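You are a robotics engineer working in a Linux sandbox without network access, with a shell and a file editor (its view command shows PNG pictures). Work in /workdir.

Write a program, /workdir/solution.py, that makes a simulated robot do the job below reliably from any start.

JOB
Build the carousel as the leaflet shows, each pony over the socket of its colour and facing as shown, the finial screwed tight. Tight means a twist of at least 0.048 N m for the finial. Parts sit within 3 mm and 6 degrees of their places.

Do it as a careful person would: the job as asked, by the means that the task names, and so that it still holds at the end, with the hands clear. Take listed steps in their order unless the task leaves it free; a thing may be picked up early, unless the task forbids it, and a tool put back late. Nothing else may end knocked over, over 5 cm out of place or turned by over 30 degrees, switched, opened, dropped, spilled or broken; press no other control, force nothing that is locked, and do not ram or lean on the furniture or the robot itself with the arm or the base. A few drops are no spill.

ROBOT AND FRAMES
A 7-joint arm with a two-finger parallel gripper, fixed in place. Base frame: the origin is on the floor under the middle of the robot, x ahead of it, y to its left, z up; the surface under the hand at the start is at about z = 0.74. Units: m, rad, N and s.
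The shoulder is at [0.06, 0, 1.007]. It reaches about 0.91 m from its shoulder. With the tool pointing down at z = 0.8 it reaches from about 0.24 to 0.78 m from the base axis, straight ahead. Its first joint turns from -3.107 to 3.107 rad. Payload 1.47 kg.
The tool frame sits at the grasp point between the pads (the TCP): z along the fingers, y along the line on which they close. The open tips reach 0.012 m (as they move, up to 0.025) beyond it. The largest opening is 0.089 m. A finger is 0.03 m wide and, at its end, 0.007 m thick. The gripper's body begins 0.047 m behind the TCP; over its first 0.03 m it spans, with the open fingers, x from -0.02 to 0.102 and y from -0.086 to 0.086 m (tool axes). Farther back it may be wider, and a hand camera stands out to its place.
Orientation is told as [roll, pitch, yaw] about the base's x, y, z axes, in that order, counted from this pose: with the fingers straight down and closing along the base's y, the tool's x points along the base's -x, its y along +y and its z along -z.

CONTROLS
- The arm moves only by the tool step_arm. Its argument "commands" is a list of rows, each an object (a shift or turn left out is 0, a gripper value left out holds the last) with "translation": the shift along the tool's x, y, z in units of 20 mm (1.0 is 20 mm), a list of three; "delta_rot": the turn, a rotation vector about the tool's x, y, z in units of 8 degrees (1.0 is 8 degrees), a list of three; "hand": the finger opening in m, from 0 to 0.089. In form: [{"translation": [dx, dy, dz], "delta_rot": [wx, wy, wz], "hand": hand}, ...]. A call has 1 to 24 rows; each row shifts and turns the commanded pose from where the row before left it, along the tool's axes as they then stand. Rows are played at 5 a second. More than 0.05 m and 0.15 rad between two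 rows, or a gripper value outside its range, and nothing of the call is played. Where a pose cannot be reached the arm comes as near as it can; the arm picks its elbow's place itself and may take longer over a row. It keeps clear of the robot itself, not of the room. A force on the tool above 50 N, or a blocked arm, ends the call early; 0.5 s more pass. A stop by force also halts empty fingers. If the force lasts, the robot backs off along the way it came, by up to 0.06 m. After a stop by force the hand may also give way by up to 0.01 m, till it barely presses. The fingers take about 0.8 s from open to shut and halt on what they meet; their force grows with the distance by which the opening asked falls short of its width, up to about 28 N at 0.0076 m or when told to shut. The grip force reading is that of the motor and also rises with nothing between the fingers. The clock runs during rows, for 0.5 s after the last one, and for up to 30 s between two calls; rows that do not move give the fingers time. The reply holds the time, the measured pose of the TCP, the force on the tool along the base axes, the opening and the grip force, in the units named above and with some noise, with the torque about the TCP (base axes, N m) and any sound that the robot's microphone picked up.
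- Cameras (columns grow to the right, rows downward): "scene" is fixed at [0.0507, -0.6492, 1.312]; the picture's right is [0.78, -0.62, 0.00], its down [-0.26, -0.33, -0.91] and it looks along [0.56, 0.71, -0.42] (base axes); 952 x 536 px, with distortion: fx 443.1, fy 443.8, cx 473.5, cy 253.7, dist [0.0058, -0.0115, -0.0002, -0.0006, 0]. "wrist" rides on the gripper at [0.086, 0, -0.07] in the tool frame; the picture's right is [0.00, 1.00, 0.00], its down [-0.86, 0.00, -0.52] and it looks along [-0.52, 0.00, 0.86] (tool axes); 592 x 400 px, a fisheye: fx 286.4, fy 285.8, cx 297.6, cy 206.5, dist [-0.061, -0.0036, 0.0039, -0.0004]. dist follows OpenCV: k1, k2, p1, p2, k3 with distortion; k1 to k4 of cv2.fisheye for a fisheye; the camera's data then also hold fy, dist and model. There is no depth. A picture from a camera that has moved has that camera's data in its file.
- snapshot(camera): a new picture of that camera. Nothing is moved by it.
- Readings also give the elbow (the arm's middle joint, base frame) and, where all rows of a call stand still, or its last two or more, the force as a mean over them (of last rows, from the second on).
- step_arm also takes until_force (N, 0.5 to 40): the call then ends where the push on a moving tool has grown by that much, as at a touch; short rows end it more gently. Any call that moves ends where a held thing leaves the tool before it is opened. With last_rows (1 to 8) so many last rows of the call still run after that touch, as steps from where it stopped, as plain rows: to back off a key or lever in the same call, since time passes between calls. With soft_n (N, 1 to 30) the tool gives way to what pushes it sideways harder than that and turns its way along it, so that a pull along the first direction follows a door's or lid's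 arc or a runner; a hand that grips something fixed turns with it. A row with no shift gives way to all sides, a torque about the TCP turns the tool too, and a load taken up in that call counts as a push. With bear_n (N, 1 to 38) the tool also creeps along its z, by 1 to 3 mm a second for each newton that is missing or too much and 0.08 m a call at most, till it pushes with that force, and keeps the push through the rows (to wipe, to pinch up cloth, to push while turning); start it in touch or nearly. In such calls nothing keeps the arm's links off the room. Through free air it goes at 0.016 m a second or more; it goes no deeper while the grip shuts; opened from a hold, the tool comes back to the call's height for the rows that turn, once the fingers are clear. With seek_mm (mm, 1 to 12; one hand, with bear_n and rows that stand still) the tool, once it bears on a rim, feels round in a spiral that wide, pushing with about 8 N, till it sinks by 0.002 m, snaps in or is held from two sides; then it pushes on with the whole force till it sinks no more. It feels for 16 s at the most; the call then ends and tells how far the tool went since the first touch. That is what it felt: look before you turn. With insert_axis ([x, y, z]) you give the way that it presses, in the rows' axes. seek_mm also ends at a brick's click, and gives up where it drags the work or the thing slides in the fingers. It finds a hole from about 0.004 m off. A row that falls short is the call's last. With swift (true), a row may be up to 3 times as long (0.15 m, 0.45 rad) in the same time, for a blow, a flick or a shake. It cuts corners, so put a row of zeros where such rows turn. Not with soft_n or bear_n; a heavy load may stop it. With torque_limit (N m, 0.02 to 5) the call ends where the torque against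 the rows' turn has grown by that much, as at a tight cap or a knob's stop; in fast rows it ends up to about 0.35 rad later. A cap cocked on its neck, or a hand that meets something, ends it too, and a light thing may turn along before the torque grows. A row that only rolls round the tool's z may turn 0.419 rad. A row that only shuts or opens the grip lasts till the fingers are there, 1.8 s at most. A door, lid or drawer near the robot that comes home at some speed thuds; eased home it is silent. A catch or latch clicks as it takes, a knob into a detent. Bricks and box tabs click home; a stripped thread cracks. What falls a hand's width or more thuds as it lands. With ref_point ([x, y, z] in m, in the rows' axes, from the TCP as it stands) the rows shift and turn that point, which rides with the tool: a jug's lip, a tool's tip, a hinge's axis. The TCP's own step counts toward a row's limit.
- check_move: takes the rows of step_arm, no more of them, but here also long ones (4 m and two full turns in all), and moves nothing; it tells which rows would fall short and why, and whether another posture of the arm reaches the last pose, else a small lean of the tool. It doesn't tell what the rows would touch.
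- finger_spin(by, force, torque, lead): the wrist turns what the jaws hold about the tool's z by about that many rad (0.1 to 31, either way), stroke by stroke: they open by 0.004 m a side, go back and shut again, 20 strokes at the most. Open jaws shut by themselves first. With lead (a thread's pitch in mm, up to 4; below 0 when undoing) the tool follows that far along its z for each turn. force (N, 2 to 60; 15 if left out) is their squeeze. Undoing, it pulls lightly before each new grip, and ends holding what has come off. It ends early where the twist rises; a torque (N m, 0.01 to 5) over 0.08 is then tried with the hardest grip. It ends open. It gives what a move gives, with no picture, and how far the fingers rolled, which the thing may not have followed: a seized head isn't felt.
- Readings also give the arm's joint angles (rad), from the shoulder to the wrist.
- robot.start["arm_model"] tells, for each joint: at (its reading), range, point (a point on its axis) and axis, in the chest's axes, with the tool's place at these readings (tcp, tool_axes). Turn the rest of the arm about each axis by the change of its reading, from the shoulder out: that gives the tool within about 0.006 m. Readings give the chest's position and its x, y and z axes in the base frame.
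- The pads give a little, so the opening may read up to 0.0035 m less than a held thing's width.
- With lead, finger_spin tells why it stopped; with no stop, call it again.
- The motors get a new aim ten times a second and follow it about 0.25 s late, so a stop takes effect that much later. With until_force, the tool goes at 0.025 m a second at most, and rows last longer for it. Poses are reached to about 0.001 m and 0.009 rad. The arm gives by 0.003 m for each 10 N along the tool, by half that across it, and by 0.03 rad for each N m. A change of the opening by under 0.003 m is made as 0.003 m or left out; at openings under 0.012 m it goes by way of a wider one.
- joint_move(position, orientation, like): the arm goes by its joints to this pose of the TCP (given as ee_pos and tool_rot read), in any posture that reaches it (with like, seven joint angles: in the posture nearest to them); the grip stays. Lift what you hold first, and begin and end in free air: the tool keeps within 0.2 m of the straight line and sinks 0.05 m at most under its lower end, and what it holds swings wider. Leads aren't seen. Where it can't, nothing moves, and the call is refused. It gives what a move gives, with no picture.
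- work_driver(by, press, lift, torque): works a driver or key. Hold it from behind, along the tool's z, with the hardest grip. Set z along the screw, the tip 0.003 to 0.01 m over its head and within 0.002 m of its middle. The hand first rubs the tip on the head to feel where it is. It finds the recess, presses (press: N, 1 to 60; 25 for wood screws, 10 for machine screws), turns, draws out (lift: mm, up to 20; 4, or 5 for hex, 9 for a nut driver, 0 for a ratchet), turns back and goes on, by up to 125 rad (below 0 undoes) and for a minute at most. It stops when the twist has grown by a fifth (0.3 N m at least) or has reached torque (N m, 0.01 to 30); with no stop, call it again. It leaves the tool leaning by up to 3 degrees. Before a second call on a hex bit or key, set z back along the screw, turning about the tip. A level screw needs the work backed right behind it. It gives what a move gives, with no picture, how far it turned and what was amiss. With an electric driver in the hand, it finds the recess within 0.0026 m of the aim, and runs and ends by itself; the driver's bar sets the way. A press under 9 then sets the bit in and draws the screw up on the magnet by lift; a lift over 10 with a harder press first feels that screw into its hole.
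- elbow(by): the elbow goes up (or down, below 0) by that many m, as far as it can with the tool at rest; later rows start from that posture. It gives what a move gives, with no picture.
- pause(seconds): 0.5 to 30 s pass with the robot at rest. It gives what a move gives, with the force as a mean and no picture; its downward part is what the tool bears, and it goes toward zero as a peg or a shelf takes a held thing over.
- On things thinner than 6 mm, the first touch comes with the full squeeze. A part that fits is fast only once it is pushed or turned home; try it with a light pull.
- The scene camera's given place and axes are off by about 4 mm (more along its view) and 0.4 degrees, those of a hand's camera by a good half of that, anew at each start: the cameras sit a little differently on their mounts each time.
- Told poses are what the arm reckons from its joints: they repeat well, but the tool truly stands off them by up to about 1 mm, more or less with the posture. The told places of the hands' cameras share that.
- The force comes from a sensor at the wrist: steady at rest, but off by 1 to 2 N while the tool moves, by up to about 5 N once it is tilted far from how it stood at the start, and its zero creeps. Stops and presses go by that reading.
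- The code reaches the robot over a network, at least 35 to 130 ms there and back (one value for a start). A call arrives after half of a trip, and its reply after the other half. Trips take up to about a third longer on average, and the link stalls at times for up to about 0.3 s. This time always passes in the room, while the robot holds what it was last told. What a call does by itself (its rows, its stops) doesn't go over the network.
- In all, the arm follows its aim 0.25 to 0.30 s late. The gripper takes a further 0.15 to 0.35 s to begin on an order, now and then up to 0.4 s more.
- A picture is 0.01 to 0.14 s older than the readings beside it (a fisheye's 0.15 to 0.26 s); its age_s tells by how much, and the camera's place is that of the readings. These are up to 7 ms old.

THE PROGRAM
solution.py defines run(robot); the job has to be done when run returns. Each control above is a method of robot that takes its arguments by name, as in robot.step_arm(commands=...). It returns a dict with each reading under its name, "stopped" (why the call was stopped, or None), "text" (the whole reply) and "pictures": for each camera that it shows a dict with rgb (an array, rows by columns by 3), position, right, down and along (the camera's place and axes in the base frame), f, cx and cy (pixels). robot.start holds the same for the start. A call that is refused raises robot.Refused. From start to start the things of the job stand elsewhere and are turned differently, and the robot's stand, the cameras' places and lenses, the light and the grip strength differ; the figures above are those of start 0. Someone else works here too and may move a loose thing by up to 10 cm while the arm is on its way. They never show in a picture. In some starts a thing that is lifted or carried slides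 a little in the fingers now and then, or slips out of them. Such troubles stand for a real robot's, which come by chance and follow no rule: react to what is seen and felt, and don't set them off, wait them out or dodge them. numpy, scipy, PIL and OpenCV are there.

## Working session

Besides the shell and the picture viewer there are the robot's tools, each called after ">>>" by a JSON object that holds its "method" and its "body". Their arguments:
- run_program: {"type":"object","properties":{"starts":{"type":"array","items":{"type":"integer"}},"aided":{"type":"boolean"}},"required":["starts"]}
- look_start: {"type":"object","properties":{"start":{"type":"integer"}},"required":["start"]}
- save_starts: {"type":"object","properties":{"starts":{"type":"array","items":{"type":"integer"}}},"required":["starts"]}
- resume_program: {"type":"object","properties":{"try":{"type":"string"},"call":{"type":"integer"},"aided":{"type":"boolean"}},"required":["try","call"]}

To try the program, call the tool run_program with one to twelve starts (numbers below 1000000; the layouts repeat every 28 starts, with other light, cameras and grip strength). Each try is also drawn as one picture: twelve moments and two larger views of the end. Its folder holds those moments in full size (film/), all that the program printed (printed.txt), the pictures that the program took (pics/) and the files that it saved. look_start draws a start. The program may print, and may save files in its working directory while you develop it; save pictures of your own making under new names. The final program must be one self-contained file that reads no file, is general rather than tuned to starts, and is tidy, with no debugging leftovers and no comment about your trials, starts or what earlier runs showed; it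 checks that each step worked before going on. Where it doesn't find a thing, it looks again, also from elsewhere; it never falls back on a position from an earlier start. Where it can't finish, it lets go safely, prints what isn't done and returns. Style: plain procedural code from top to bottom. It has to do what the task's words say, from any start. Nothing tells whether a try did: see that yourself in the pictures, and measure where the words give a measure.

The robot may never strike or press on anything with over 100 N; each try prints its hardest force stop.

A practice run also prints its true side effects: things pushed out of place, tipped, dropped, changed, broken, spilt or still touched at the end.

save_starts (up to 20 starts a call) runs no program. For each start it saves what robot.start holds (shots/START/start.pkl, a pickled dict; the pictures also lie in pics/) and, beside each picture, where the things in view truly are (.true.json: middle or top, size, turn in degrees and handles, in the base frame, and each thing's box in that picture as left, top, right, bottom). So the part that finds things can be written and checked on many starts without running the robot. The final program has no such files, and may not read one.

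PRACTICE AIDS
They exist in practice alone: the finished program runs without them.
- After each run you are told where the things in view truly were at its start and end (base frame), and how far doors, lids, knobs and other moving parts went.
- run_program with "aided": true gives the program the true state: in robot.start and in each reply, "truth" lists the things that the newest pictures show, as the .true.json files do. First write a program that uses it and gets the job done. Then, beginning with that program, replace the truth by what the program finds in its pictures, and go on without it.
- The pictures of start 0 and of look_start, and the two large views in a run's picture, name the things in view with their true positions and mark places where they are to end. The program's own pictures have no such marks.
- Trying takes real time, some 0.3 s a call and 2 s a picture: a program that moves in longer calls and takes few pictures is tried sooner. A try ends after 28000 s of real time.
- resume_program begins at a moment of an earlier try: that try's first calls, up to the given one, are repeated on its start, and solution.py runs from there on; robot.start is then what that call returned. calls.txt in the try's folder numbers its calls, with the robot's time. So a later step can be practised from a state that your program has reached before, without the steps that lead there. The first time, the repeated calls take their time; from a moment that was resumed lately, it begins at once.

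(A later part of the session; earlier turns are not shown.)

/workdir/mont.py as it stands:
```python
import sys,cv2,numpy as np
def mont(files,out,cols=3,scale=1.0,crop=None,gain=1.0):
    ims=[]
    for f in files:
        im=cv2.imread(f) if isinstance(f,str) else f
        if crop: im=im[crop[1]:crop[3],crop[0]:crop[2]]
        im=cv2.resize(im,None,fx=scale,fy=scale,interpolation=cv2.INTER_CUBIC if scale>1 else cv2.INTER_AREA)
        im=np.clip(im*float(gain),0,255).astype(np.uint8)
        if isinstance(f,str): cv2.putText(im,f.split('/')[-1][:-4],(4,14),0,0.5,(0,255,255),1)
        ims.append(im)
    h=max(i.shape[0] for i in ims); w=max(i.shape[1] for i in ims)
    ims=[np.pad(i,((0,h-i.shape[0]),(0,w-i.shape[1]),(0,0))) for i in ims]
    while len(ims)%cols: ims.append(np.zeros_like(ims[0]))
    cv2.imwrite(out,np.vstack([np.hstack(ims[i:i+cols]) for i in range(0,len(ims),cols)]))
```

View /workdir/v/a.png

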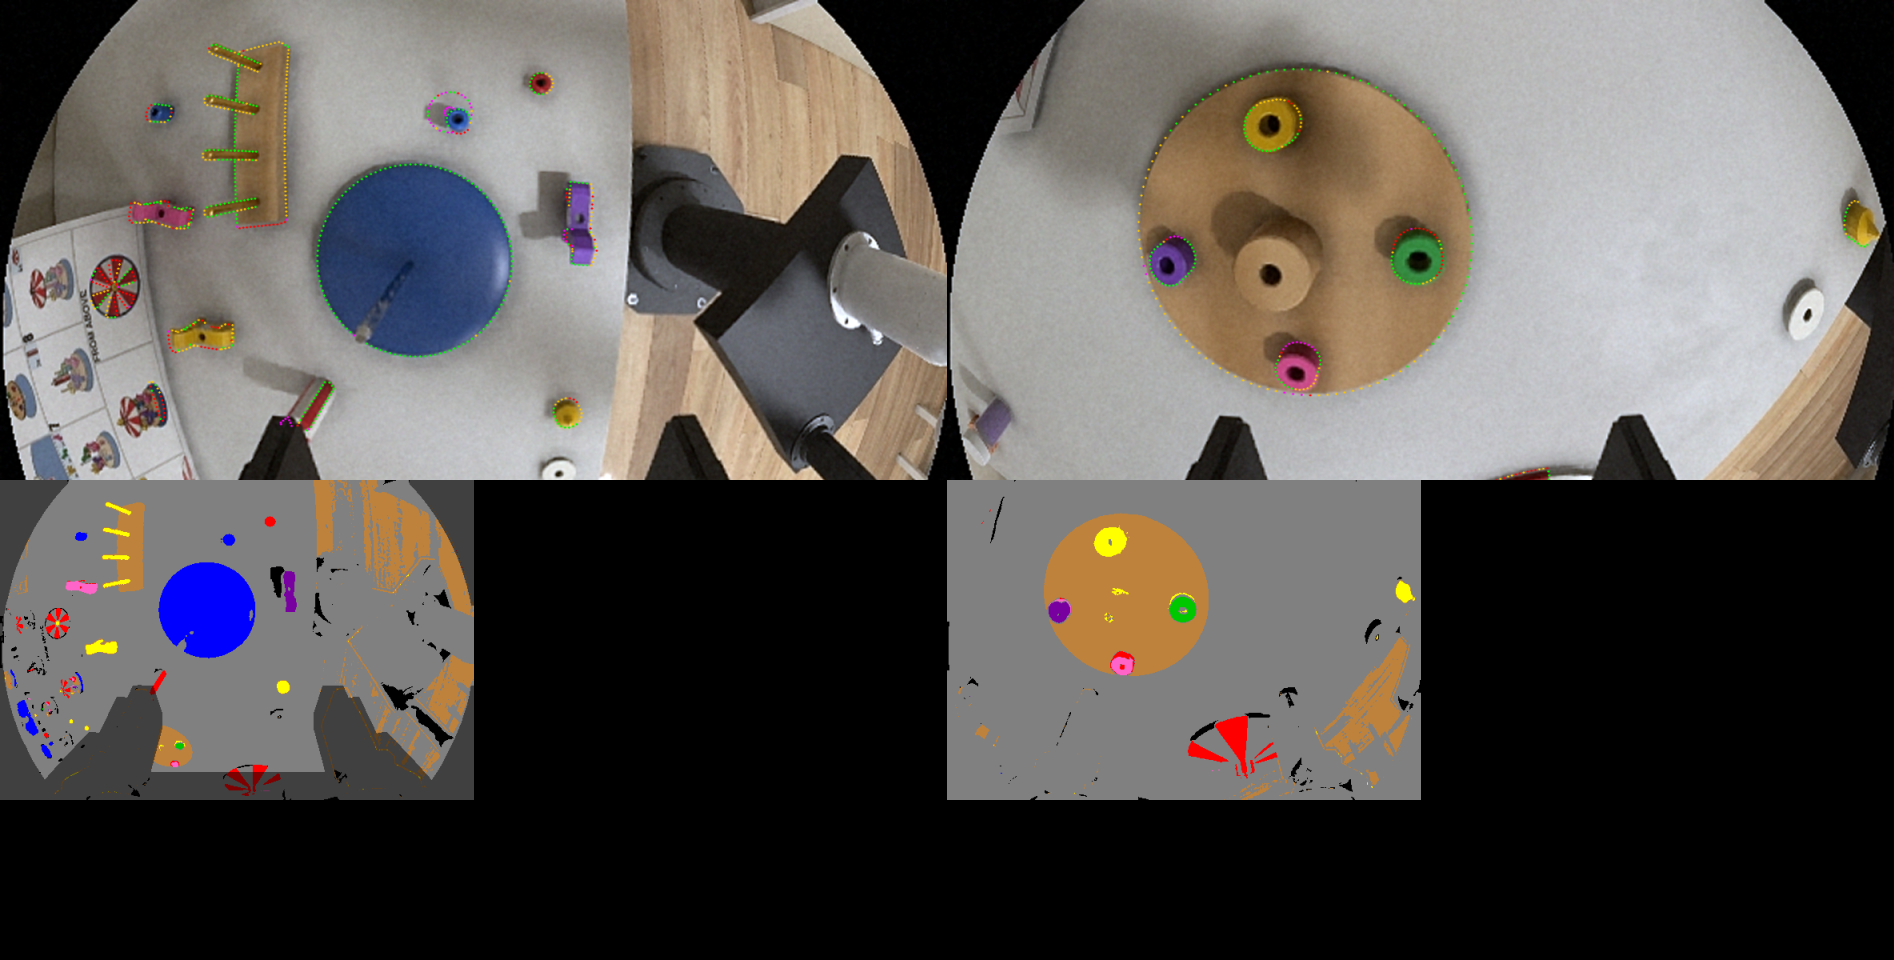

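```bash
cd /workdir && ls && wc -l src/* && cat src/a_head.py src/b_shapes.py
```

```text
ba.py
cs.py
dev1.py
k0.npy
lib.py
mont.py
mv.py
off.py
pics
rect.py
runs
rv.py
shots
solution.py
src
start0
t1.py
v
   81 src/a_head.py
  129 src/b_shapes.py
  218 src/c_vision.py
  103 src/d_find.py
   87 src/k.py
  618 total
"""Builds the toy carousel: ring, deck, poles, beads, ponies, column, roof and finial, in the leaflet's order.

Every part is modelled as a set of convex, coloured pieces. The same models serve to find the parts in the
hand camera's pictures, to measure them on the table and in the fingers, and to keep the hand clear of them.
Poses are 4 x 4 matrices; a part's own frame has its origin under its bore and z along the bore.
"""
import cv2
import numpy as np
from scipy.spatial import ConvexHull
from scipy.spatial.transform import Rotation

MM = 0.001
DEG = np.pi / 180
TABLE = 0.74

SHOULDER = np.array([0.06, 0.0, 1.007])
UPPER_ARM = np.array([0.0525, 0, 0.293])
FOREARM = np.array([-0.0775, 0, 0.3425])
WRIST_TO_TOOL = np.array([-0.076, 0, 0.2468])
OPEN = 0.088
IN_VIEW = 7  # this many of the hand's pieces show in its own camera

NONE, RED, BLUE, GREEN, YELLOW, PINK, PURPLE, WOOD, BORE, IVORY, BLACK = range(11)
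HUES = {RED: (-13, 12), BLUE: (205, 238), GREEN: (95, 160), PINK: (305, 346), PURPLE: (248, 292)}
SOCKETS = [('purple', PURPLE, 'long bead'), ('pink', PINK, 'short bead'),
           ('green', GREEN, 'long bead'), ('yellow', YELLOW, 'short bead')]
SOCKET_RADIUS = 56 * MM

S = {}


# ---------------------------------------------------------------- poses

def frame(R=None, p=(0, 0, 0)):
    T = np.eye(4)
    if R is not None:
        T[:3, :3] = R
    T[:3, 3] = p
    return T


def turn(x=0.0, y=0.0, z=0.0):
    return frame(cv2.Rodrigues(np.array([x, y, z], float))[0])


def shift(x=0.0, y=0.0, z=0.0):
    return frame(None, (x, y, z))


def back(T):
    return frame(T[:3, :3].T, -T[:3, :3].T @ T[:3, 3])


def carry(T, points):
    return points @ T[:3, :3].T + T[:3, 3]


def unit(v):
    return v / (np.linalg.norm(v, axis=-1, keepdims=True) + 1e-12)


def spin_of(T):
    return Rotation.from_matrix(T[:3, :3]).as_rotvec()


def yaw_of(T):
    return np.arctan2(T[1, 0], T[0, 0])


def lean_of(T):
    return np.arccos(np.clip(T[2, 2], -1, 1))


def wrap(angle):
    return (angle + np.pi) % (2 * np.pi) - np.pi


def aim(yaw, tilt=0.0):
    """The tool pointing down with its camera toward yaw; a positive tilt raises the camera."""
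    return turn(z=yaw) @ turn(y=-tilt) @ np.diag([1.0, -1, -1, 1])


# ---------------------------------------------------------------- shapes (drawn in mm)

def piece(points, colour=NONE, facing=None):
    """A convex piece. One with `facing` is paint on another piece and is seen from that side only."""
    points = np.array(points, float) * MM
    if facing is not None:
        facing = unit(np.array(facing, float))
        points = np.vstack([points - 0.05 * MM * facing, points + 0.05 * MM * facing])
    hull = ConvexHull(points)
    centre = (points.min(0) + points.max(0)) / 2
    radius = np.linalg.norm(points - centre, axis=1).max()
    step = np.clip(radius / 9, 3 * MM, 14 * MM)
    skin = [points]
    for a, b, c in points[hull.simplices]:
        n, m = (int(np.linalg.norm(e) / step) + 1 for e in (b - a, c - a))
        i, j = np.mgrid[0:n + 1, 0:m + 1].reshape(2, -1, 1) / np.reshape([n, m], (2, 1, 1))
        skin.append((a + i * (b - a) + j * (c - a))[(i + j)[:, 0] <= 1.001])
    skin = np.vstack(skin)
    skin = skin[np.unique(np.round(skin / step), axis=0, return_index=True)[1]]
    return {'points': points[hull.vertices], 'planes': np.unique(hull.equations.round(6), axis=0), 'skin': skin,
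            'centre': centre, 'radius': radius, 'colour': colour, 'facing': facing}


def lathe(profile, sides=24, at=(0, 0), arc=None):
    angles = np.arange(sides) * 2 * np.pi / sides if arc is None else np.linspace(*arc, sides + 1) * DEG
    return [(at[0] + r * np.cos(a), at[1] + r * np.sin(a), z) for r, z in profile for a in angles]


def slab(outline, y0, y1):
    return [(x, y, z) for x, z in outline for y in (y0, y1)]


def box(x0, x1, y0, y1, z0, z1):
    return slab([(x0, z0), (x1, z0), (x1, z1), (x0, z1)], y0, y1)


def stripes(profile, count, sides, slope):
    """Red paint on every other one of `count` sectors of a turned surface."""
    width = 360 / count
    return [piece(lathe(profile, sides, arc=(a, a + width)), RED, lathe([slope], 1, arc=(a + width / 2,) * 2)[0])
            for a in np.arange(0, 360, 2 * width)]


def pony_shape(colour):
    outlines = [[(-23.8, 13), (22.3, 13), (22.3, 27), (23.3, 31), (-21, 31), (-24.5, 29)],
                [(-23.8, 0), (-14.8, 0), (-12.8, 13.2), (-23.8, 13.2)],
                [(14, 0), (22.8, 0), (22.3, 13.2), (13, 13.2)],
                [(-24.3, 29.2), (-30.5, 22.5), (-30.7, 14), (-28.3, 13.5), (-23.6, 20)],
                [(9, 30.8), (23.3, 30.8), (25, 40), (19.5, 52), (14.3, 46.5)],
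                [(25, 40), (34, 37.8), (36.8, 42.5), (35.5, 45.5), (21.5, 56), (19, 51.5)]]
    saddle = [(-8.5, 31), (8.5, 31), (7.5, 21), (3.5, 18), (-3.5, 18), (-7.5, 21)]
    return ([piece(slab(outline, -8, 8), colour) for outline in outlines] +
            [piece([(x, 8 * side, z) for x, z in saddle], NONE, (0, side, 0)) for side in (-1, 1)])


def bead_shape(height, colour):
    return [piece(lathe([(8.4, 0), (9.5, 1.3), (9.5, height - 1.3), (8.4, height)]), colour)]


def pole_piece(x=0, z=0):
    tip = [(1, 0.1), (2.8, 1.2), (4, 4)]
    return piece(lathe([(r, z + h) for r, h in tip] + [(r, z + 104 - h) for r, h in tip], 16, (x, 0)), YELLOW)


def leaflet_shape():
    """An A3 board leaning back from its lower edge, facing -x, with the boldest marks of its print."""
    sin, cos = np.sin(32 * DEG), np.cos(32 * DEG)

    def mark(colour, across, up, wide, high, arc=(0, 360)):
        ring = [(across + wide * np.cos(a), up + high * np.sin(a)) for a in np.linspace(*arc, 12) * DEG]
        return piece([(v * sin, -u, v * cos) for u, v in ring + [(across, up)]], colour, (-cos, 0, sin))

    board = piece([(v * sin + t, u, v * cos) for u in (-210, 210) for v in (0, 297) for t in (0, 3)])
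    return ([board, mark(BLUE, -153, 200, 24, 13), mark(BLUE, -20, 22, 27, 9, (170, 370))] +
            [mark(RED, 127, 46, 32, 32, (a, a + 30)) for a in range(30, 390, 60)])


def part_shapes():
    sockets = [piece(lathe([(10, 7), (10, 18.2), (9.3, 19)], 24, lathe([(SOCKET_RADIUS / MM, 0)], 4)[i][:2]), colour)
               for i, (_, colour, _) in enumerate(SOCKETS)]
    shapes = {
        'foot': [piece(lathe([(88, 0), (88, 8.5), (86.5, 10), (16, 18)], 64), BLUE),
                 piece(lathe([(4, 18), (4, 192), (2.3, 201)], 12))],
        'ring': [piece(lathe([(19, 0), (19, 8)], 32)), piece(lathe([(18.7, 8)], 32), IVORY, (0, 0, 1)),
                 piece(lathe([(4.6, 8.1)], 16), BORE, (0, 0, 1))],
        'deck': [piece(lathe([(78.5, 0), (78.5, 7)], 64), WOOD), piece(lathe([(16, 7), (16, 34)]), WOOD)] + sockets,
        'rack': [piece(box(-88, 88, -22, 22, 0, 22), WOOD)],
        'full rack': [piece(box(-88, 88, -22, 22, 0, 22), WOOD)] + [pole_piece(x, 5) for x in (-66, -22, 22, 66)],
        'pole': [pole_piece()],
        'long bead': bead_shape(28, BLUE),
        'short bead': bead_shape(12, RED),
        'column': [piece(lathe([(15.5, 0), (15.5, 83)], 8))] + stripes([(15.5, 0), (15.5, 83)], 8, 1, (1, 0))
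        + stripes([(5, 83), (15.5, 83)], 8, 1, (0, 1)) + stripes([(5, 0), (15.5, 0)], 8, 1, (0, -1)),
        'roof': [piece(lathe([(84, 0), (84, 5), (14, 30)], 48))] + stripes([(84, 0), (84, 5), (14, 30)], 12, 4, (1, 3))
        + [piece(lathe([(14, 30), (14, 50)], 12))] + stripes([(14, 30), (14, 50)], 12, 1, (1, 0))
        + stripes([(5, 50), (14, 50)], 12, 1, (0, 1)),
        'finial': [piece(lathe([(13.3, 0), (13.3, 14), (5, 19)]), YELLOW),
                   piece(lathe([(5, 19), (2, 27.5), (1, 28)], 12), YELLOW)],
        'leaflet': leaflet_shape()}
    shapes.update({name + ' pony': pony_shape(colour) for name, colour, _ in SOCKETS})
    return shapes


def finger_reach(opening):
    """How far the fingertips stand beyond the TCP; they swing on links as they open."""
    return np.sqrt(0.055 ** 2 - (opening / 2 - 0.009) ** 2) - 0.030


def hand_shape(opening):
    """The gripper in the tool frame, its four fingertip pieces first."""
    gap = round(opening / MM)
    if gap not in S['hands']:
        y, tip = gap / 2, finger_reach(gap * MM) / MM
        pad = [(-11, tip), (11, tip), (15, tip - 5), (15, tip - 38), (-15, tip - 38), (-15, tip - 5)]
        pieces = [slab(pad, s * y, s * (y + 7)) for s in (-1, 1)]
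        pieces += [box(-15, 15, s * (y + 7), s * (y + 13), tip - 38, tip - 14) for s in (-1, 1)]
        pieces += [[(x, s * v, z) for v, z, w in ((y + 2, tip - 38, 15), (y + 19, tip - 38, 15), (y + 41, tip - 72, 8),
                                                  (y + 41, tip - 86, 8), (20, -60, 15)) for x in (-w, w)]
                   for s in (-1, 1)]
        pieces += [box(-21, 21, -52, 52, -48, -47) + box(-30, 30, -48, 48, -150, -125)
                   + box(-38, 38, -18, 18, -150, -125),
                   box(-57, -30, -18, 18, -130, -86),
                   slab([(99, -62), (73, -77), (88, -102), (114, -87)], -15, 15),
                   slab([(80, -88), (88, -100), (30, -135), (30, -118)], -6, 6),
                   lathe([(40, -150), (56, -165), (56, -300)], 12)]
        S['hands'][gap] = [piece(points, BLACK) for points in pieces]
    return S['hands'][gap]
```

```bash
cd /workdir && cat src/c_vision.py src/d_find.py
```

```text
# ---------------------------------------------------------------- seeing

def project(view, points):
    """Pixel places of points, by the fisheye model."""
    q = (points - view['eye'][:3, 3]) @ view['eye'][:3, :3]
    r = np.hypot(q[..., 0], q[..., 1]) + 1e-12
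    angle = np.minimum(np.arctan2(r, q[..., 2]), 1.5)
    bent = angle * np.polyval([*view['dist'][3::-1], 1], angle * angle) / r
    return q[..., :2] * bent[..., None] * view['focal'] + view['middle']


def sample(image, uv, smooth=False):
    uv = uv.astype(np.float32)
    return cv2.remap(image, uv[..., 0], uv[..., 1], cv2.INTER_LINEAR if smooth else cv2.INTER_NEAREST)


def paint(view, image, shape, T, value=None, origin=(0, 0)):
    """Draws a shape into an image, each piece in its colour or all in one value."""
    eye = carry(back(T), view['eye'][:3, 3])
    for p in shape:
        if p['facing'] is None or (eye - p['centre']) @ p['facing'] > 0:
            uv = project(view, carry(T, p['skin' if p['radius'] > 0.04 else 'points'])) - origin
            hull = cv2.convexHull(np.round(uv * 16).astype(np.int32))
            cv2.fillConvexPoly(image, hull, int(p['colour'] if value is None else value), shift=4)
    return image


def new_view(picture, tool, opening):
    told = frame(Rotation.from_matrix(np.column_stack([picture[k] for k in ('right', 'down', 'along')])).as_matrix(),
                 picture['position'])
    return {'raw': picture['rgb'], 'told': told, 'eye': told @ S['camera error'], 'tool': tool, 'opening': opening,
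            'focal': np.array([picture['f'], picture['fy']]), 'middle': np.array([picture['cx'], picture['cy']]),
            'dist': np.array(picture['dist']), 'held': list(S['held'])}


def table_white(views):
    """The colour cast, taken from the grey table that fills most of the ring within the arm's reach."""
    r, a = np.meshgrid(np.linspace(0.38, 0.65, 30), np.linspace(-30, 90, 120) * DEG)
    points = np.dstack([SHOULDER[0] + r * np.cos(a), r * np.sin(a), 0 * r + TABLE])
    rgb = np.vstack([sample(view['raw'], project(view, points)).reshape(-1, 3) for view in views]).astype(float)
    rgb = rgb[rgb.min(1) > 50]
    logs = np.log(rgb / rgb.mean(1, keepdims=True))
    white = np.median(logs, 0)
    for width in (0.1, 0.05, 0.03):
        white = np.median(logs[np.linalg.norm(logs - white, axis=1) < width], 0)
    return np.exp(white).astype(np.float32)


def develop(view):
    """Names the colour of each pixel, and marks those in which the hand does not hide the room."""
    rgb = view['raw'].astype(np.float32) / S['white']
    hue, sat, value = cv2.split(cv2.cvtColor(cv2.GaussianBlur(rgb, (0, 0), 0.6), cv2.COLOR_RGB2HSV))
    labels = np.zeros(hue.shape, np.uint8)
    vivid = (sat > 0.3) & (sat * value > 9)
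    for colour, (low, high) in HUES.items():
        labels[vivid & ((hue - low) % 360 < high - low)] = colour
    labels[(labels == RED) & (sat < 0.38)] = NONE
    warm = vivid & (hue > 18) & (hue < 68)
    labels[warm] = np.where(sat + 0.022 * (np.minimum(hue, 44) - 35) > 0.62, YELLOW, WOOD)[warm]
    plain = cv2.blur((sat < 0.2).astype(np.float32), (15, 15)) > 0.7
    around = cv2.morphologyEx(value, cv2.MORPH_CLOSE, cv2.getStructuringElement(cv2.MORPH_ELLIPSE, (29, 29)))
    labels[plain & (labels == NONE) & (value < 0.6 * around)] = BORE
    hidden = (cv2.medianBlur(view['raw'].max(2), 9) < 8).astype(np.uint8)
    paint(view, hidden, hand_shape(view['opening'])[:IN_VIEW], view['tool'], 1)
    for shape, grip in view['held']:
        paint(view, hidden, shape, view['tool'] @ grip, 1)
    view.update(rgb=rgb, labels=labels, clear=cv2.dilate(hidden, np.ones((5, 5), np.uint8)) == 0)
    return view


def first_hit(eye, rays, bodies):
    """For unit rays from the eye: how far the nearest piece of the bodies is, and its colour."""
    depth, colour = np.full(len(rays), np.inf), np.zeros(len(rays), int)
    for shape, T in bodies:
        start, ways = carry(back(T), eye), rays @ T[:3, :3]
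        for p in shape:
            to = p['centre'] - start
            near = np.flatnonzero(to @ to - np.maximum(ways @ to, 0) ** 2 < p['radius'] ** 2)
            if len(near):
                slope = ways[near] @ p['planes'][:, :3].T + 1e-12
                t = -(p['planes'][:, :3] @ start + p['planes'][:, 3]) / slope
                enter, leave = np.where(slope < 0, t, 0).max(1), np.where(slope > 0, t, np.inf).min(1)
                hit = (enter < leave) & (enter < depth[near])
                depth[near[hit]], colour[near[hit]] = enter[hit], p['colour']
    return depth, colour


def outline(view, shape, T, others):
    """Points on the visible colour borders of a shape, their outward normals and their colours."""
    eye = view['eye'][:3, 3]
    found = [np.zeros((0, 7))]
    for p in shape:
        points = carry(T, p['points'])
        way = carry(T, p['centre']) - eye
        along = unit(way)
        depth = (points - eye) @ along
        if p['colour'] == NONE or depth.min() < 0.01 or (p['facing'] is not None
                                                         and T[:3, :3] @ p['facing'] @ along > -0.15):
            continue
        across = unit(np.cross(along, (0.31, 0.83, 0.46)))
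        flat = (points - eye) @ np.column_stack([across, np.cross(along, across)]) / depth[:, None]
        loop = cv2.convexHull(flat.astype(np.float32), returnPoints=False)[:, 0]
        loop = np.append(loop, loop[0])
        run = np.append(0, np.cumsum(np.linalg.norm(np.diff(flat[loop], axis=0), axis=1)))
        marks = np.linspace(0, run[-1], int(np.clip(run[-1] * view['focal'][0] / 2.5, 12, 120)), endpoint=False) + 1e-9
        side = np.searchsorted(run, marks) - 1
        a, b = points[loop[side]], points[loop[side + 1]]
        at = a + (b - a) * ((marks - run[side]) / (run[side + 1] - run[side]))[:, None]
        normal = unit(np.cross(b - a, at - eye))
        normal *= -np.sign(normal @ along)[:, None]
        found.append(np.column_stack([at, normal, np.full(len(at), p['colour'])]))
    found = np.vstack(found)
    uv = project(view, found[:, :3])
    size = np.array(view['raw'].shape[1::-1])
    found = found[((uv > 5) & (uv < size - 6)).all(1) & (np.linalg.norm(uv - size / 2, axis=1) < size[0] / 2 - 12)]
    at, normal, colour = found[:, :3], found[:, 3:6], found[:, 6].astype(int)
    far = np.linalg.norm(at - eye, axis=1)
    step = normal * far[:, None] / view['focal'][0]
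    depth, seen = first_hit(eye, unit(np.vstack([at - 1.2 * step, at + 2 * step]) - eye), [(shape, T)] + others)
    n = len(at)
    keep = (seen[:n] == colour) & (seen[n:] != colour) & (depth[n:] > far - 6 * MM) & (depth[:n] > far - 25 * MM)
    return at[keep], normal[keep], colour[keep]


def borders(view, at, normal, colour, reach):
    """How many pixels outward of each outline point its border really lies; NaN where there is none."""
    pixel = np.linalg.norm(at - view['eye'][:3, 3], axis=1, keepdims=True) / view['focal'][0]
    s = np.arange(-reach - 3, reach + 3.1, 0.5)
    uv = project(view, at)
    uv = uv[:, None] + s[:, None] * (project(view, at + normal * pixel) - uv)[:, None]
    rgb = sample(view['rgb'], uv, True)
    own = (sample(view['labels'], uv) == colour[:, None]).astype(np.float32)
    change = np.roll(rgb, -1, 1) - np.roll(rgb, 1, 1)
    grey = change.mean(2)
    strength = np.hypot(np.linalg.norm(change - grey[..., None], axis=2), 0.3 * grey)
    gate = sum(np.roll(own, k, 1) for k in (2, 3, 4)) * sum(1 - np.roll(own, -k, 1) for k in (2, 3, 4)) / 9
    ivory, bore = colour == IVORY, colour == BORE
    strength[ivory], strength[bore] = np.maximum(-grey[ivory], 0), np.maximum(grey[bore], 0)
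    gate[ivory] = np.roll(np.ptp(rgb, axis=2) < 0.22 * rgb.max(2), 4, 1)[ivory]
    merit = strength * (gate > 0.3) * np.sqrt(gate) * (np.abs(s) <= reach) / (1 + (s / reach) ** 2)
    best = merit.argmax(1)
    spot = s[best][:, None]
    for _ in range(3):
        weight = strength ** 2 * np.exp(-0.5 * ((s - spot) / 1.1) ** 2) + 1e-9
        spot = (weight * s).sum(1, keepdims=True) / weight.sum(1, keepdims=True)
    return np.where(merit.max(1) > 1.5, spot[:, 0], np.nan)


def hand_bodies(view, with_held=True):
    held = [(shape, view['tool'] @ grip) for shape, grip in view['held'] if with_held]
    return [(hand_shape(view['opening'])[:IN_VIEW], view['tool'])] + held


def equations(view, shape, T, others, reach):
    """Rows that tie the border offsets to a small motion of the shape and to one of the camera."""
    at, normal, colour = outline(view, shape, T, others)
    if not len(at):
        return np.zeros((0, 12)), np.zeros(0)
    offset = borders(view, at, normal, colour, reach)
    eye, R = view['eye'][:3, 3], view['eye'][:3, :3]
    normal = normal * view['focal'][0] / np.linalg.norm(at - eye, axis=1, keepdims=True)
    return np.hstack([normal, np.cross(at - T[:3, 3], normal), -normal @ R, -np.cross(at - eye, normal) @ R]), offset


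def solve(A, offset, prior, moved, scale):
    """Robust least squares; `prior` weighs the motion made so far, `moved`, back toward zero."""
    A, offset = A[np.isfinite(offset)], offset[np.isfinite(offset)]
    x = np.zeros(A.shape[1])
    for width in (4 * scale, 2 * scale, scale, scale):
        w = 1 / (1 + ((A @ x - offset) / width) ** 2)
        x = np.linalg.solve((A.T * w) @ A + prior, (A.T * w) @ offset - prior @ moved)
    return x


def nudged(T, x):
    return shift(*(T[:3, 3] + x[:3])) @ turn(*x[3:]) @ frame(T[:3, :3])


def fit(views, shape, T, slack, others=(), reaches=(8, 4, 2, 2), axes=np.eye(3), in_hand=False):
    """Fits a shape's pose to the views. `slack` tells how freely it may shift along and turn about `axes`.

    Returns the pose, the share of its outline that the pictures confirm, and the number of outline points.
    """
    both = np.kron(np.eye(2), axes)
    prior = both @ np.diag(1 / np.maximum(slack, 1e-6) ** 2) @ both.T
    moved = np.zeros(6)
    for reach in reaches:
        rows = [equations(view, shape, T, list(others) + hand_bodies(view, not in_hand), reach) for view in views]
        A, offset = np.vstack([a[:, :6] for a, _ in rows]), np.concatenate([b for _, b in rows])
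        x = solve(A, offset, prior, moved, max(0.5, reach / 6))
        T, moved = nudged(T, x), moved + x
    return T, (np.abs(A @ x - offset) < 1.2).sum() / max(len(offset), 1), len(offset)


def calibrate(views, parts):
    """Finds how the camera sits on its mount, from parts that stood still while it moved round them."""
    flat = [1, 1, 1e-6, 1e-6, 1e-6, 1]
    prior = np.diag(1 / np.array(flat * len(parts) + [0.5 * MM] * 3 + [0.001] * 3) ** 2)
    moved = np.zeros(len(prior))
    for reach in (10, 6, 3, 2, 2):
        blocks, offsets = [], []
        for view in views:
            for i, part in enumerate(parts):
                others = bodies(without=[part]) + hand_bodies(view)
                rows, offset = equations(view, shape_of(part), part['pose'], others, reach)
                block = np.zeros((len(rows), len(prior)))
                block[:, 6 * i:6 * i + 6], block[:, -6:] = rows[:, :6], rows[:, 6:]
                blocks.append(block)
                offsets.append(offset)
        x = solve(np.vstack(blocks), np.concatenate(offsets), prior, moved, max(0.6, reach / 5))
        moved += x
        for i, part in enumerate(parts):
            part['pose'] = nudged(part['pose'], x[6 * i:6 * i + 6])
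        S['camera error'] = S['camera error'] @ shift(*x[-6:-3]) @ turn(*x[-3:])
        for view in views:
            view['eye'] = view['told'] @ S['camera error']


# ---------------------------------------------------------------- finding things on the table

ON_TABLE = [0.05, 0.05, 0, 0, 0, 1]


def shape_of(part):
    return S['shapes'][part['kind']]


def bodies(without=()):
    return [(shape_of(part), part['pose']) for part in S['parts']
            if part['pose'] is not None and not any(part is other for other in without)]


def rests(kind, fallen):
    """The poses in which a part can lie on the table, and the yaws that tell each of them apart."""
    pony = kind.endswith('pony')
    period = {'deck': 360, 'leaflet': 360, 'full rack': 180, 'rack': 180, 'column': 90, 'roof': 60}.get(kind, 1)
    count = {'deck': 24, 'leaflet': 36, 'full rack': 18, 'rack': 18, 'column': 3, 'roof': 4}.get(kind, 1)
    poses = [turn(z=a * DEG) for a in (range(0, 360, 15) if pony else np.arange(count) * period / count)]
    if fallen and pony:
        poses += [turn(z=a * DEG) @ turn(x=side * 90 * DEG) for a in range(0, 360, 15) for side in (-1, 1)]
    elif fallen and kind in ('pole', 'long bead', 'short bead', 'column', 'finial'):
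        rolls = (22.5, 67.5) if kind == 'column' else (0,)
        lying = [turn(z=a * DEG) @ turn(y=90 * DEG) @ turn(z=roll * DEG) for roll in rolls
                 for a in range(0, 360 if kind == 'finial' else 180, 10 if kind == 'pole' else 15)]
        poses = lying if kind == 'pole' else poses + lying
    points = np.vstack([p['points'] for p in S['shapes'][kind]])
    return [shift(z=TABLE - carry(T, points)[:, 2].min()) @ T for T in poses]


def unexplained(view, known):
    """The view's colour labels, and where neither the hand nor a known thing covers the picture."""
    covered = np.zeros_like(view['labels'])
    for shape, T in known:
        paint(view, covered, [p for p in shape if p['facing'] is None], T, 1)
    return view['clear'] & (cv2.dilate(covered, np.ones((3, 3), np.uint8)) == 0)


def overlap(view, free, shape, T, colours):
    """Drawn against seen colours round a pose: pixels in common and in all for each colour, and the offset."""
    uv = project(view, carry(T, np.vstack([p['points'][::2] for p in shape if p['colour'] in colours])))
    low = np.maximum(uv.min(0) - 6, 0).astype(int)
    high = np.minimum(uv.max(0) + 7, free.shape[::-1]).astype(int)
    if (high - low < 8).any():
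        return np.zeros((len(colours), 2))
    window = np.s_[low[1]:high[1], low[0]:high[0]]
    drawn = paint(view, np.zeros_like(view['labels'][window]), shape, T, None, low)[free[window]]
    seen = view['labels'][window][free[window]]
    return np.array([[((drawn == c) & (seen == c)).sum(), ((drawn == c) | (seen == c)).sum()] for c in colours])


def likeness(views, frees, shape, T):
    colours = sorted({p['colour'] for p in shape} - {NONE, IVORY})
    common, whole = sum(overlap(view, free, shape, T, colours) for view, free in zip(views, frees)).T
    return np.mean(common / (whole + 10))


def seeds(views, frees, colour, height, size, near, count):
    """Places where the views agree that there is a patch of this colour and about this size."""
    cell = 4 * MM if near is None else 2.5 * MM
    x, y = ((np.arange(-0.3, 1.0, cell), np.arange(-0.8, 1.0, cell)) if near is None
            else (np.arange(-0.15, 0.15, cell) + c for c in near[:2]))
    grid = np.dstack([*np.meshgrid(x, y), np.full((len(y), len(x)), height)])
    hits, looks = 0, 0.3
    for view, free in zip(views, frees):
        uv = project(view, grid)
        hits = hits + sample(((view['labels'] == colour) & free).astype(np.float32), uv, True)
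        looks = looks + sample(free.astype(np.float32), uv)
    share = hits / looks
    blob = cv2.GaussianBlur(share, (0, 0), size / cell / 1.6) - cv2.GaussianBlur(share, (0, 0), size / cell * 1.4)
    radius = np.linalg.norm(grid[..., :2] - SHOULDER[:2], axis=2)
    peak = (blob >= cv2.dilate(blob, np.ones((7, 7)))) & (blob > 0.03) & (radius > 0.17) & (radius < 0.95)
    return grid[peak][np.argsort(-blob[peak])[:count]]


def find(kind, views, known, near=None, fallen=False):
    """The likeliest pose of a part of this kind that no known thing accounts for, and how like it looks."""
    shape = S['shapes'][kind]
    colour = {'ring': BORE, 'leaflet': RED}.get(kind) or next(p['colour'] for p in shape if p['colour'])
    marks = np.vstack([p['skin'] for p in shape if p['colour'] == colour])
    middle = marks.mean(0)
    size = min(np.linalg.norm(marks - middle, axis=1).mean(), 0.02 if kind in ('pole', 'column') else 0.06)
    poses = rests(kind, fallen)
    frees = [unexplained(view, known) for view in views]
    trials = []
    for height in {round(carry(T, middle)[2], 3) for T in poses}:
        for seed in seeds(views, frees, colour, height, size, near, 5):
            uv = [project(view, seed)[None, None] for view in views]
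            order = np.argsort([np.linalg.norm(view['eye'][:3, 3] - seed) + 9 * (not sample(view['clear'] * 1.0, u))
                                for view, u in zip(views, uv)])[:2]
            best = [views[i] for i in order], [frees[i] for i in order]
            tries = [shift(*(seed - carry(T, middle))[:2]) @ T for T in poses
                     if round(carry(T, middle)[2], 3) == height]
            scores = [likeness(*best, shape, T) for T in tries]
            trials += [(scores[i], tries[i], best[0]) for i in np.argsort(scores)[::-1][:3]]
    results = [(0, None)]
    for _, T, best in sorted(trials, key=lambda trial: -trial[0])[:6]:
        T, share, _ = fit(best, shape, T, ON_TABLE, known, (12, 8, 4, 2))
        results.append((np.sqrt(likeness(views, frees, shape, T) * share), T))
    return max(results, key=lambda result: result[0])[::-1]
```

```bash
cd /workdir && cat src/k.py dev1.py off.py t1.py
```

```text
import cv2
import numpy as np
from scipy.spatial import ConvexHull
from scipy.spatial.transform import Rotation

MM = 0.001
DEG = np.pi / 180
SHOULDER = np.array([0.06, 0.0, 1.007])
UPPER_ARM, FOREARM = np.array([0.0525, 0, 0.293]), np.array([-0.0775, 0, 0.3425])
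WRIST_TO_TOOL = np.array([-0.076, 0, 0.2468])
S = {}

def frame(R=None, p=(0, 0, 0)):
    T = np.eye(4)
    if R is not None:
        T[:3, :3] = R
    T[:3, 3] = p
    return T

def turn(x=0.0, y=0.0, z=0.0):
    return frame(Rotation.from_rotvec([x, y, z]).as_matrix())

def shift(x=0.0, y=0.0, z=0.0):
    return frame(None, (x, y, z))

def aim(yaw, tilt=0.0):
    return turn(z=yaw) @ turn(y=-tilt) @ np.diag([1.0, -1, -1, 1])

def about(axis, angles):
    return Rotation.from_rotvec(np.outer(angles, np.eye(3)[axis])).as_matrix()

def forward(q):
    upper = about(2, q[:, 0]) @ about(1, q[:, 1])
    fore = upper @ about(1, q[:, 3])
    hand = fore @ about(2, q[:, 4]) @ about(1, q[:, 5])
    T = np.tile(np.eye(4), (len(q), 1, 1))
    T[:, :3, :3] = hand @ about(2, q[:, 6] + np.pi)
    T[:, :3, 3] = SHOULDER + upper @ UPPER_ARM + fore @ FOREARM + hand @ WRIST_TO_TOOL
    return T

def inverse(T):
    a, b = np.linalg.norm(UPPER_ARM), np.linalg.norm(FOREARM)
    bend_a, bend_b = np.arctan2(UPPER_ARM[0], UPPER_ARM[2]), np.arctan2(FOREARM[0], FOREARM[2])
    R = T[:, :3, :3] * [-1, -1, 1]
    flange = T[:, :3, 3] - WRIST_TO_TOOL[2] * R[:, :, 2] - SHOULDER
    q, wrist = np.zeros((len(T), 7)), flange
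    for _ in range(25):
        span = np.linalg.norm(wrist, axis=1)
        d = np.clip(span, 0.1, a + b - 1e-4)
        q[:, 0] = np.arctan2(wrist[:, 1], wrist[:, 0])
        q[:, 1] = np.arccos(wrist[:, 2] / span) - np.arccos((a * a + d * d - b * b) / (2 * a * d)) - bend_a
        q[:, 3] = np.arccos((d * d - a * a - b * b) / (2 * a * b)) + bend_a - bend_b
        M = (about(2, q[:, 0]) @ about(1, q[:, 1] + q[:, 3])).transpose(0, 2, 1) @ R
        q[:, 4] = np.arctan2(M[:, 1, 2], M[:, 0, 2])
        q[:, 5] = np.arccos(np.clip(M[:, 2, 2], -1, 1))
        q[:, 6] = np.arctan2(M[:, 2, 1], -M[:, 2, 0])
        link = R[:, :, 0] * np.cos(q[:, 6:]) - R[:, :, 1] * np.sin(q[:, 6:])
        wrist = flange - WRIST_TO_TOOL[0] * link
    return q, span

def pose_of(reading):
    return frame(Rotation.from_euler('xyz', reading['tool_rot']).as_matrix() * [-1, 1, -1], reading['ee_pos'])

def jump(T):
    q, span = inverse(T[None])
    rpy = Rotation.from_matrix(T[:3, :3] * [-1, 1, -1]).as_euler('xyz')
    S['now'] = S['robot'].joint_move(position=T[:3, 3].tolist(), orientation=rpy.tolist(), like=q[0].tolist())
    S['cmd'] = T

def follow(poses, hand=None, **kw):
    rows = []
    for T in poses:
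        D = np.linalg.inv(S['cmd']) @ T
        w = Rotation.from_matrix(D[:3, :3]).as_rotvec()
        n = int(max(1, np.ceil(np.linalg.norm(D[:3, 3]) / 0.045), np.ceil(np.linalg.norm(w) / 0.14)))
        for i in range(n):
            rows.append({'translation': (turn(*(-w * i / n))[:3, :3] @ D[:3, 3] / n / 0.02).tolist(), 'delta_rot': (w / n / (8 * DEG)).tolist()})
            if hand is not None: rows[-1]['hand'] = hand
        S['cmd'] = T
    for i in range(0, len(rows), 24):
        S['now'] = S['robot'].step_arm(commands=rows[i:i + 24], **kw)
    return S['now']

def swing(T, hand=None):
    q, _ = inverse(np.array([S['cmd'], T]))
    n = int(np.ceil(max(np.abs(q[1] - q[0]) * [1.3, 1.5, 1, 1.3, 1, 1, 1]) / 0.11)) + 1
    follow(list(forward(np.linspace(q[0], q[1], n + 1)[1:-1])) + [T], hand)
import sys, pickle
def log(*a):
    print(*a,file=LOG); LOG.flush()
def show(tag):
    r=S['now']; D=np.linalg.inv(S['cmd'])@pose_of(r); q,sp=inverse(S['cmd'][None])
    log(tag,r['clock'],'err',np.round(D[:3,3]*1e3,1),np.round(Rotation.from_matrix(D[:3,:3]).as_rotvec()*1e3,0),'j',r['joint angles'],'ik',np.round(q[0],2),round(sp[0],3),r['stopped'])
V=[]
def snap(tag):
    S['now']=S['robot'].pause(seconds=0.5); show(tag)
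    p=S['robot'].snapshot(camera='wrist')['pictures']['wrist']; V.append((tag,p,pose_of(S['now'])))
def run(robot):
    global LOG
    LOG=open('log.txt','w'); np.set_printoptions(suppress=True,linewidth=200)
    S['robot']=robot; S['now']=robot.start; S['cmd']=pose_of(robot.start)
    T={t['name']:t for t in robot.start['truth']}
    follow([shift(z=1.08-S['cmd'][2,3])@S['cmd']])
    for i,az in enumerate(np.arange(-45,121,30)*DEG):
        P=shift(0.06,0,1.06)@turn(z=az)@shift(0.48,0,0)@aim(-np.pi/2,12*DEG)
        jump(P) if i==0 else swing(P)
        snap('survey')
    for name,z in (('carousel deck',0.86),('carousel foot',1.0)):
        c=np.array(T[name]['centre']); az=np.arctan2(c[1],c[0]-0.06)
        for yaw,tilt in ((-150,-10),(-90,0),(-10,25),(80,0),(150,-10)):
            R=aim(az+yaw*DEG,tilt*DEG); d=R[:3,:3]@[-0.35,0,0.937]
            cam=np.array([c[0],c[1],0.75]); cam=cam-d*(z+0.07-0.75)/-d[2]
            P=frame(R[:3,:3],cam-R[:3,:3]@[0.086,0,-0.07])
            for k in range(30):
                if inverse(P[None])[1][0]>0.63: P=shift(-0.01*np.cos(az),-0.01*np.sin(az))@P
            if z<0.99:
                U=P.copy(); U[2,3]=1.0
                for k in range(30):
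                    if inverse(U[None])[1][0]>0.63: U=shift(-0.01*np.cos(az),-0.01*np.sin(az))@U
                swing(U); 
                f=np.array(T['carousel foot']['centre'])
                if np.linalg.norm((P[:3,3]-f)[:2])>0.17 and np.hypot(P[0,3]-.06,P[1,3])<0.7: follow([P])
                snap(name); follow([U])
            else:
                swing(P); snap(name)
    pickle.dump(V,open('views.pkl','wb'))
import pickle, sys, time, glob, os
for f in ('a_head','b_shapes','c_vision','d_find'): exec(compile(open(f'/workdir/src/{f}.py').read(),f,'exec'))
import lib
from mont import mont
np.set_printoptions(suppress=True,precision=2,linewidth=200)
S.update(hands={},held=[],parts=[],shapes=part_shapes()); S['camera error']=np.eye(4)
PAL=np.array([(128,128,128),(0,0,255),(255,0,0),(0,200,0),(0,255,255),(200,100,255),(160,0,120),(60,130,190),(0,0,0),(255,255,255),(30,30,30)],np.uint8)
def load(run,n=6):
    V=pickle.load(open(f'/workdir/runs/{run}/views.pkl','rb')); S['camera error']=np.eye(4); S['parts']=[]
    vs=[new_view(p,T,0.0889) for t,p,T in V]; S['white']=table_white(vs[:n])
    return [develop(v) for v in vs]
def overlay(view,items,scale=2,crop=None):
    im=cv2.resize(np.clip(view['rgb']*1.3,0,255).astype(np.uint8)[:,:,::-1],None,fx=scale,fy=scale,interpolation=cv2.INTER_CUBIC)
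    for i,(shape,T) in enumerate(items):
        at,n,c=outline(view,shape,T,items[:i]+items[i+1:]+hand_bodies(view,False))
        if not len(at): continue
        off=borders(view,at,n,c,3)
        for u,o in zip(project(view,at),off):
            cv2.circle(im,tuple(np.round(((u+.5)*scale-.5)*16).astype(int)),12,(0,255,0) if abs(o)<0.7 else (0,200,255) if abs(o)<1.5 else (0,0,255) if np.isfinite(o) else (255,0,255),-1,cv2.LINE_AA,4)
    return im if crop is None else im[crop[1]*scale:crop[3]*scale,crop[0]*scale:crop[2]*scale]
exec(open('off.py').read())
for s in (0,2,9,16,21):
    vs=load(f'007_start{s}'); tr=lib.truth(s); out=[]; t0=time.time()
    for kind in ['foot','roof','deck','leaflet','full rack','column']+[n+' pony' for n,_,_ in SOCKETS]+['finial','long bead','long bead','short bead','short bead','ring']:
        T,sc=find(kind,vs[:6],bodies())
        if T is None: out.append(f'{kind}: none'); continue
        S['parts'].append({'kind':kind,'pose':T})
        c=[np.linalg.norm(np.array(t['centre'][:2])-T[:2,3])*1000 for t in tr if kind.split()[-1] in t['name']]
        out.append('%s %.2f %s'%(kind[:7],sc,'%.0f'%min(c) if c else ''))
    print(s,'%.0fs'%(time.time()-t0),' | '.join(out))
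    calibrate(vs,[p for p in S['parts'] if p['kind'] in('foot','deck','roof')]); print(S['camera error'][:3,3]*1000,spin_of(S['camera error'])*1000)
    pickle.dump((S['parts'],S['camera error']),open(f'runs/007_start{s}/w.pkl','wb'))
    if s==9: mont([overlay(vs[3],bodies(),2)[:600],overlay(vs[7],bodies(),2)[:600],PAL[vs[3]['labels']]//(2-vs[3]['clear'][...,None]).astype(np.uint8),PAL[vs[7]['labels']]],'v/a.png',2,0.8)
```

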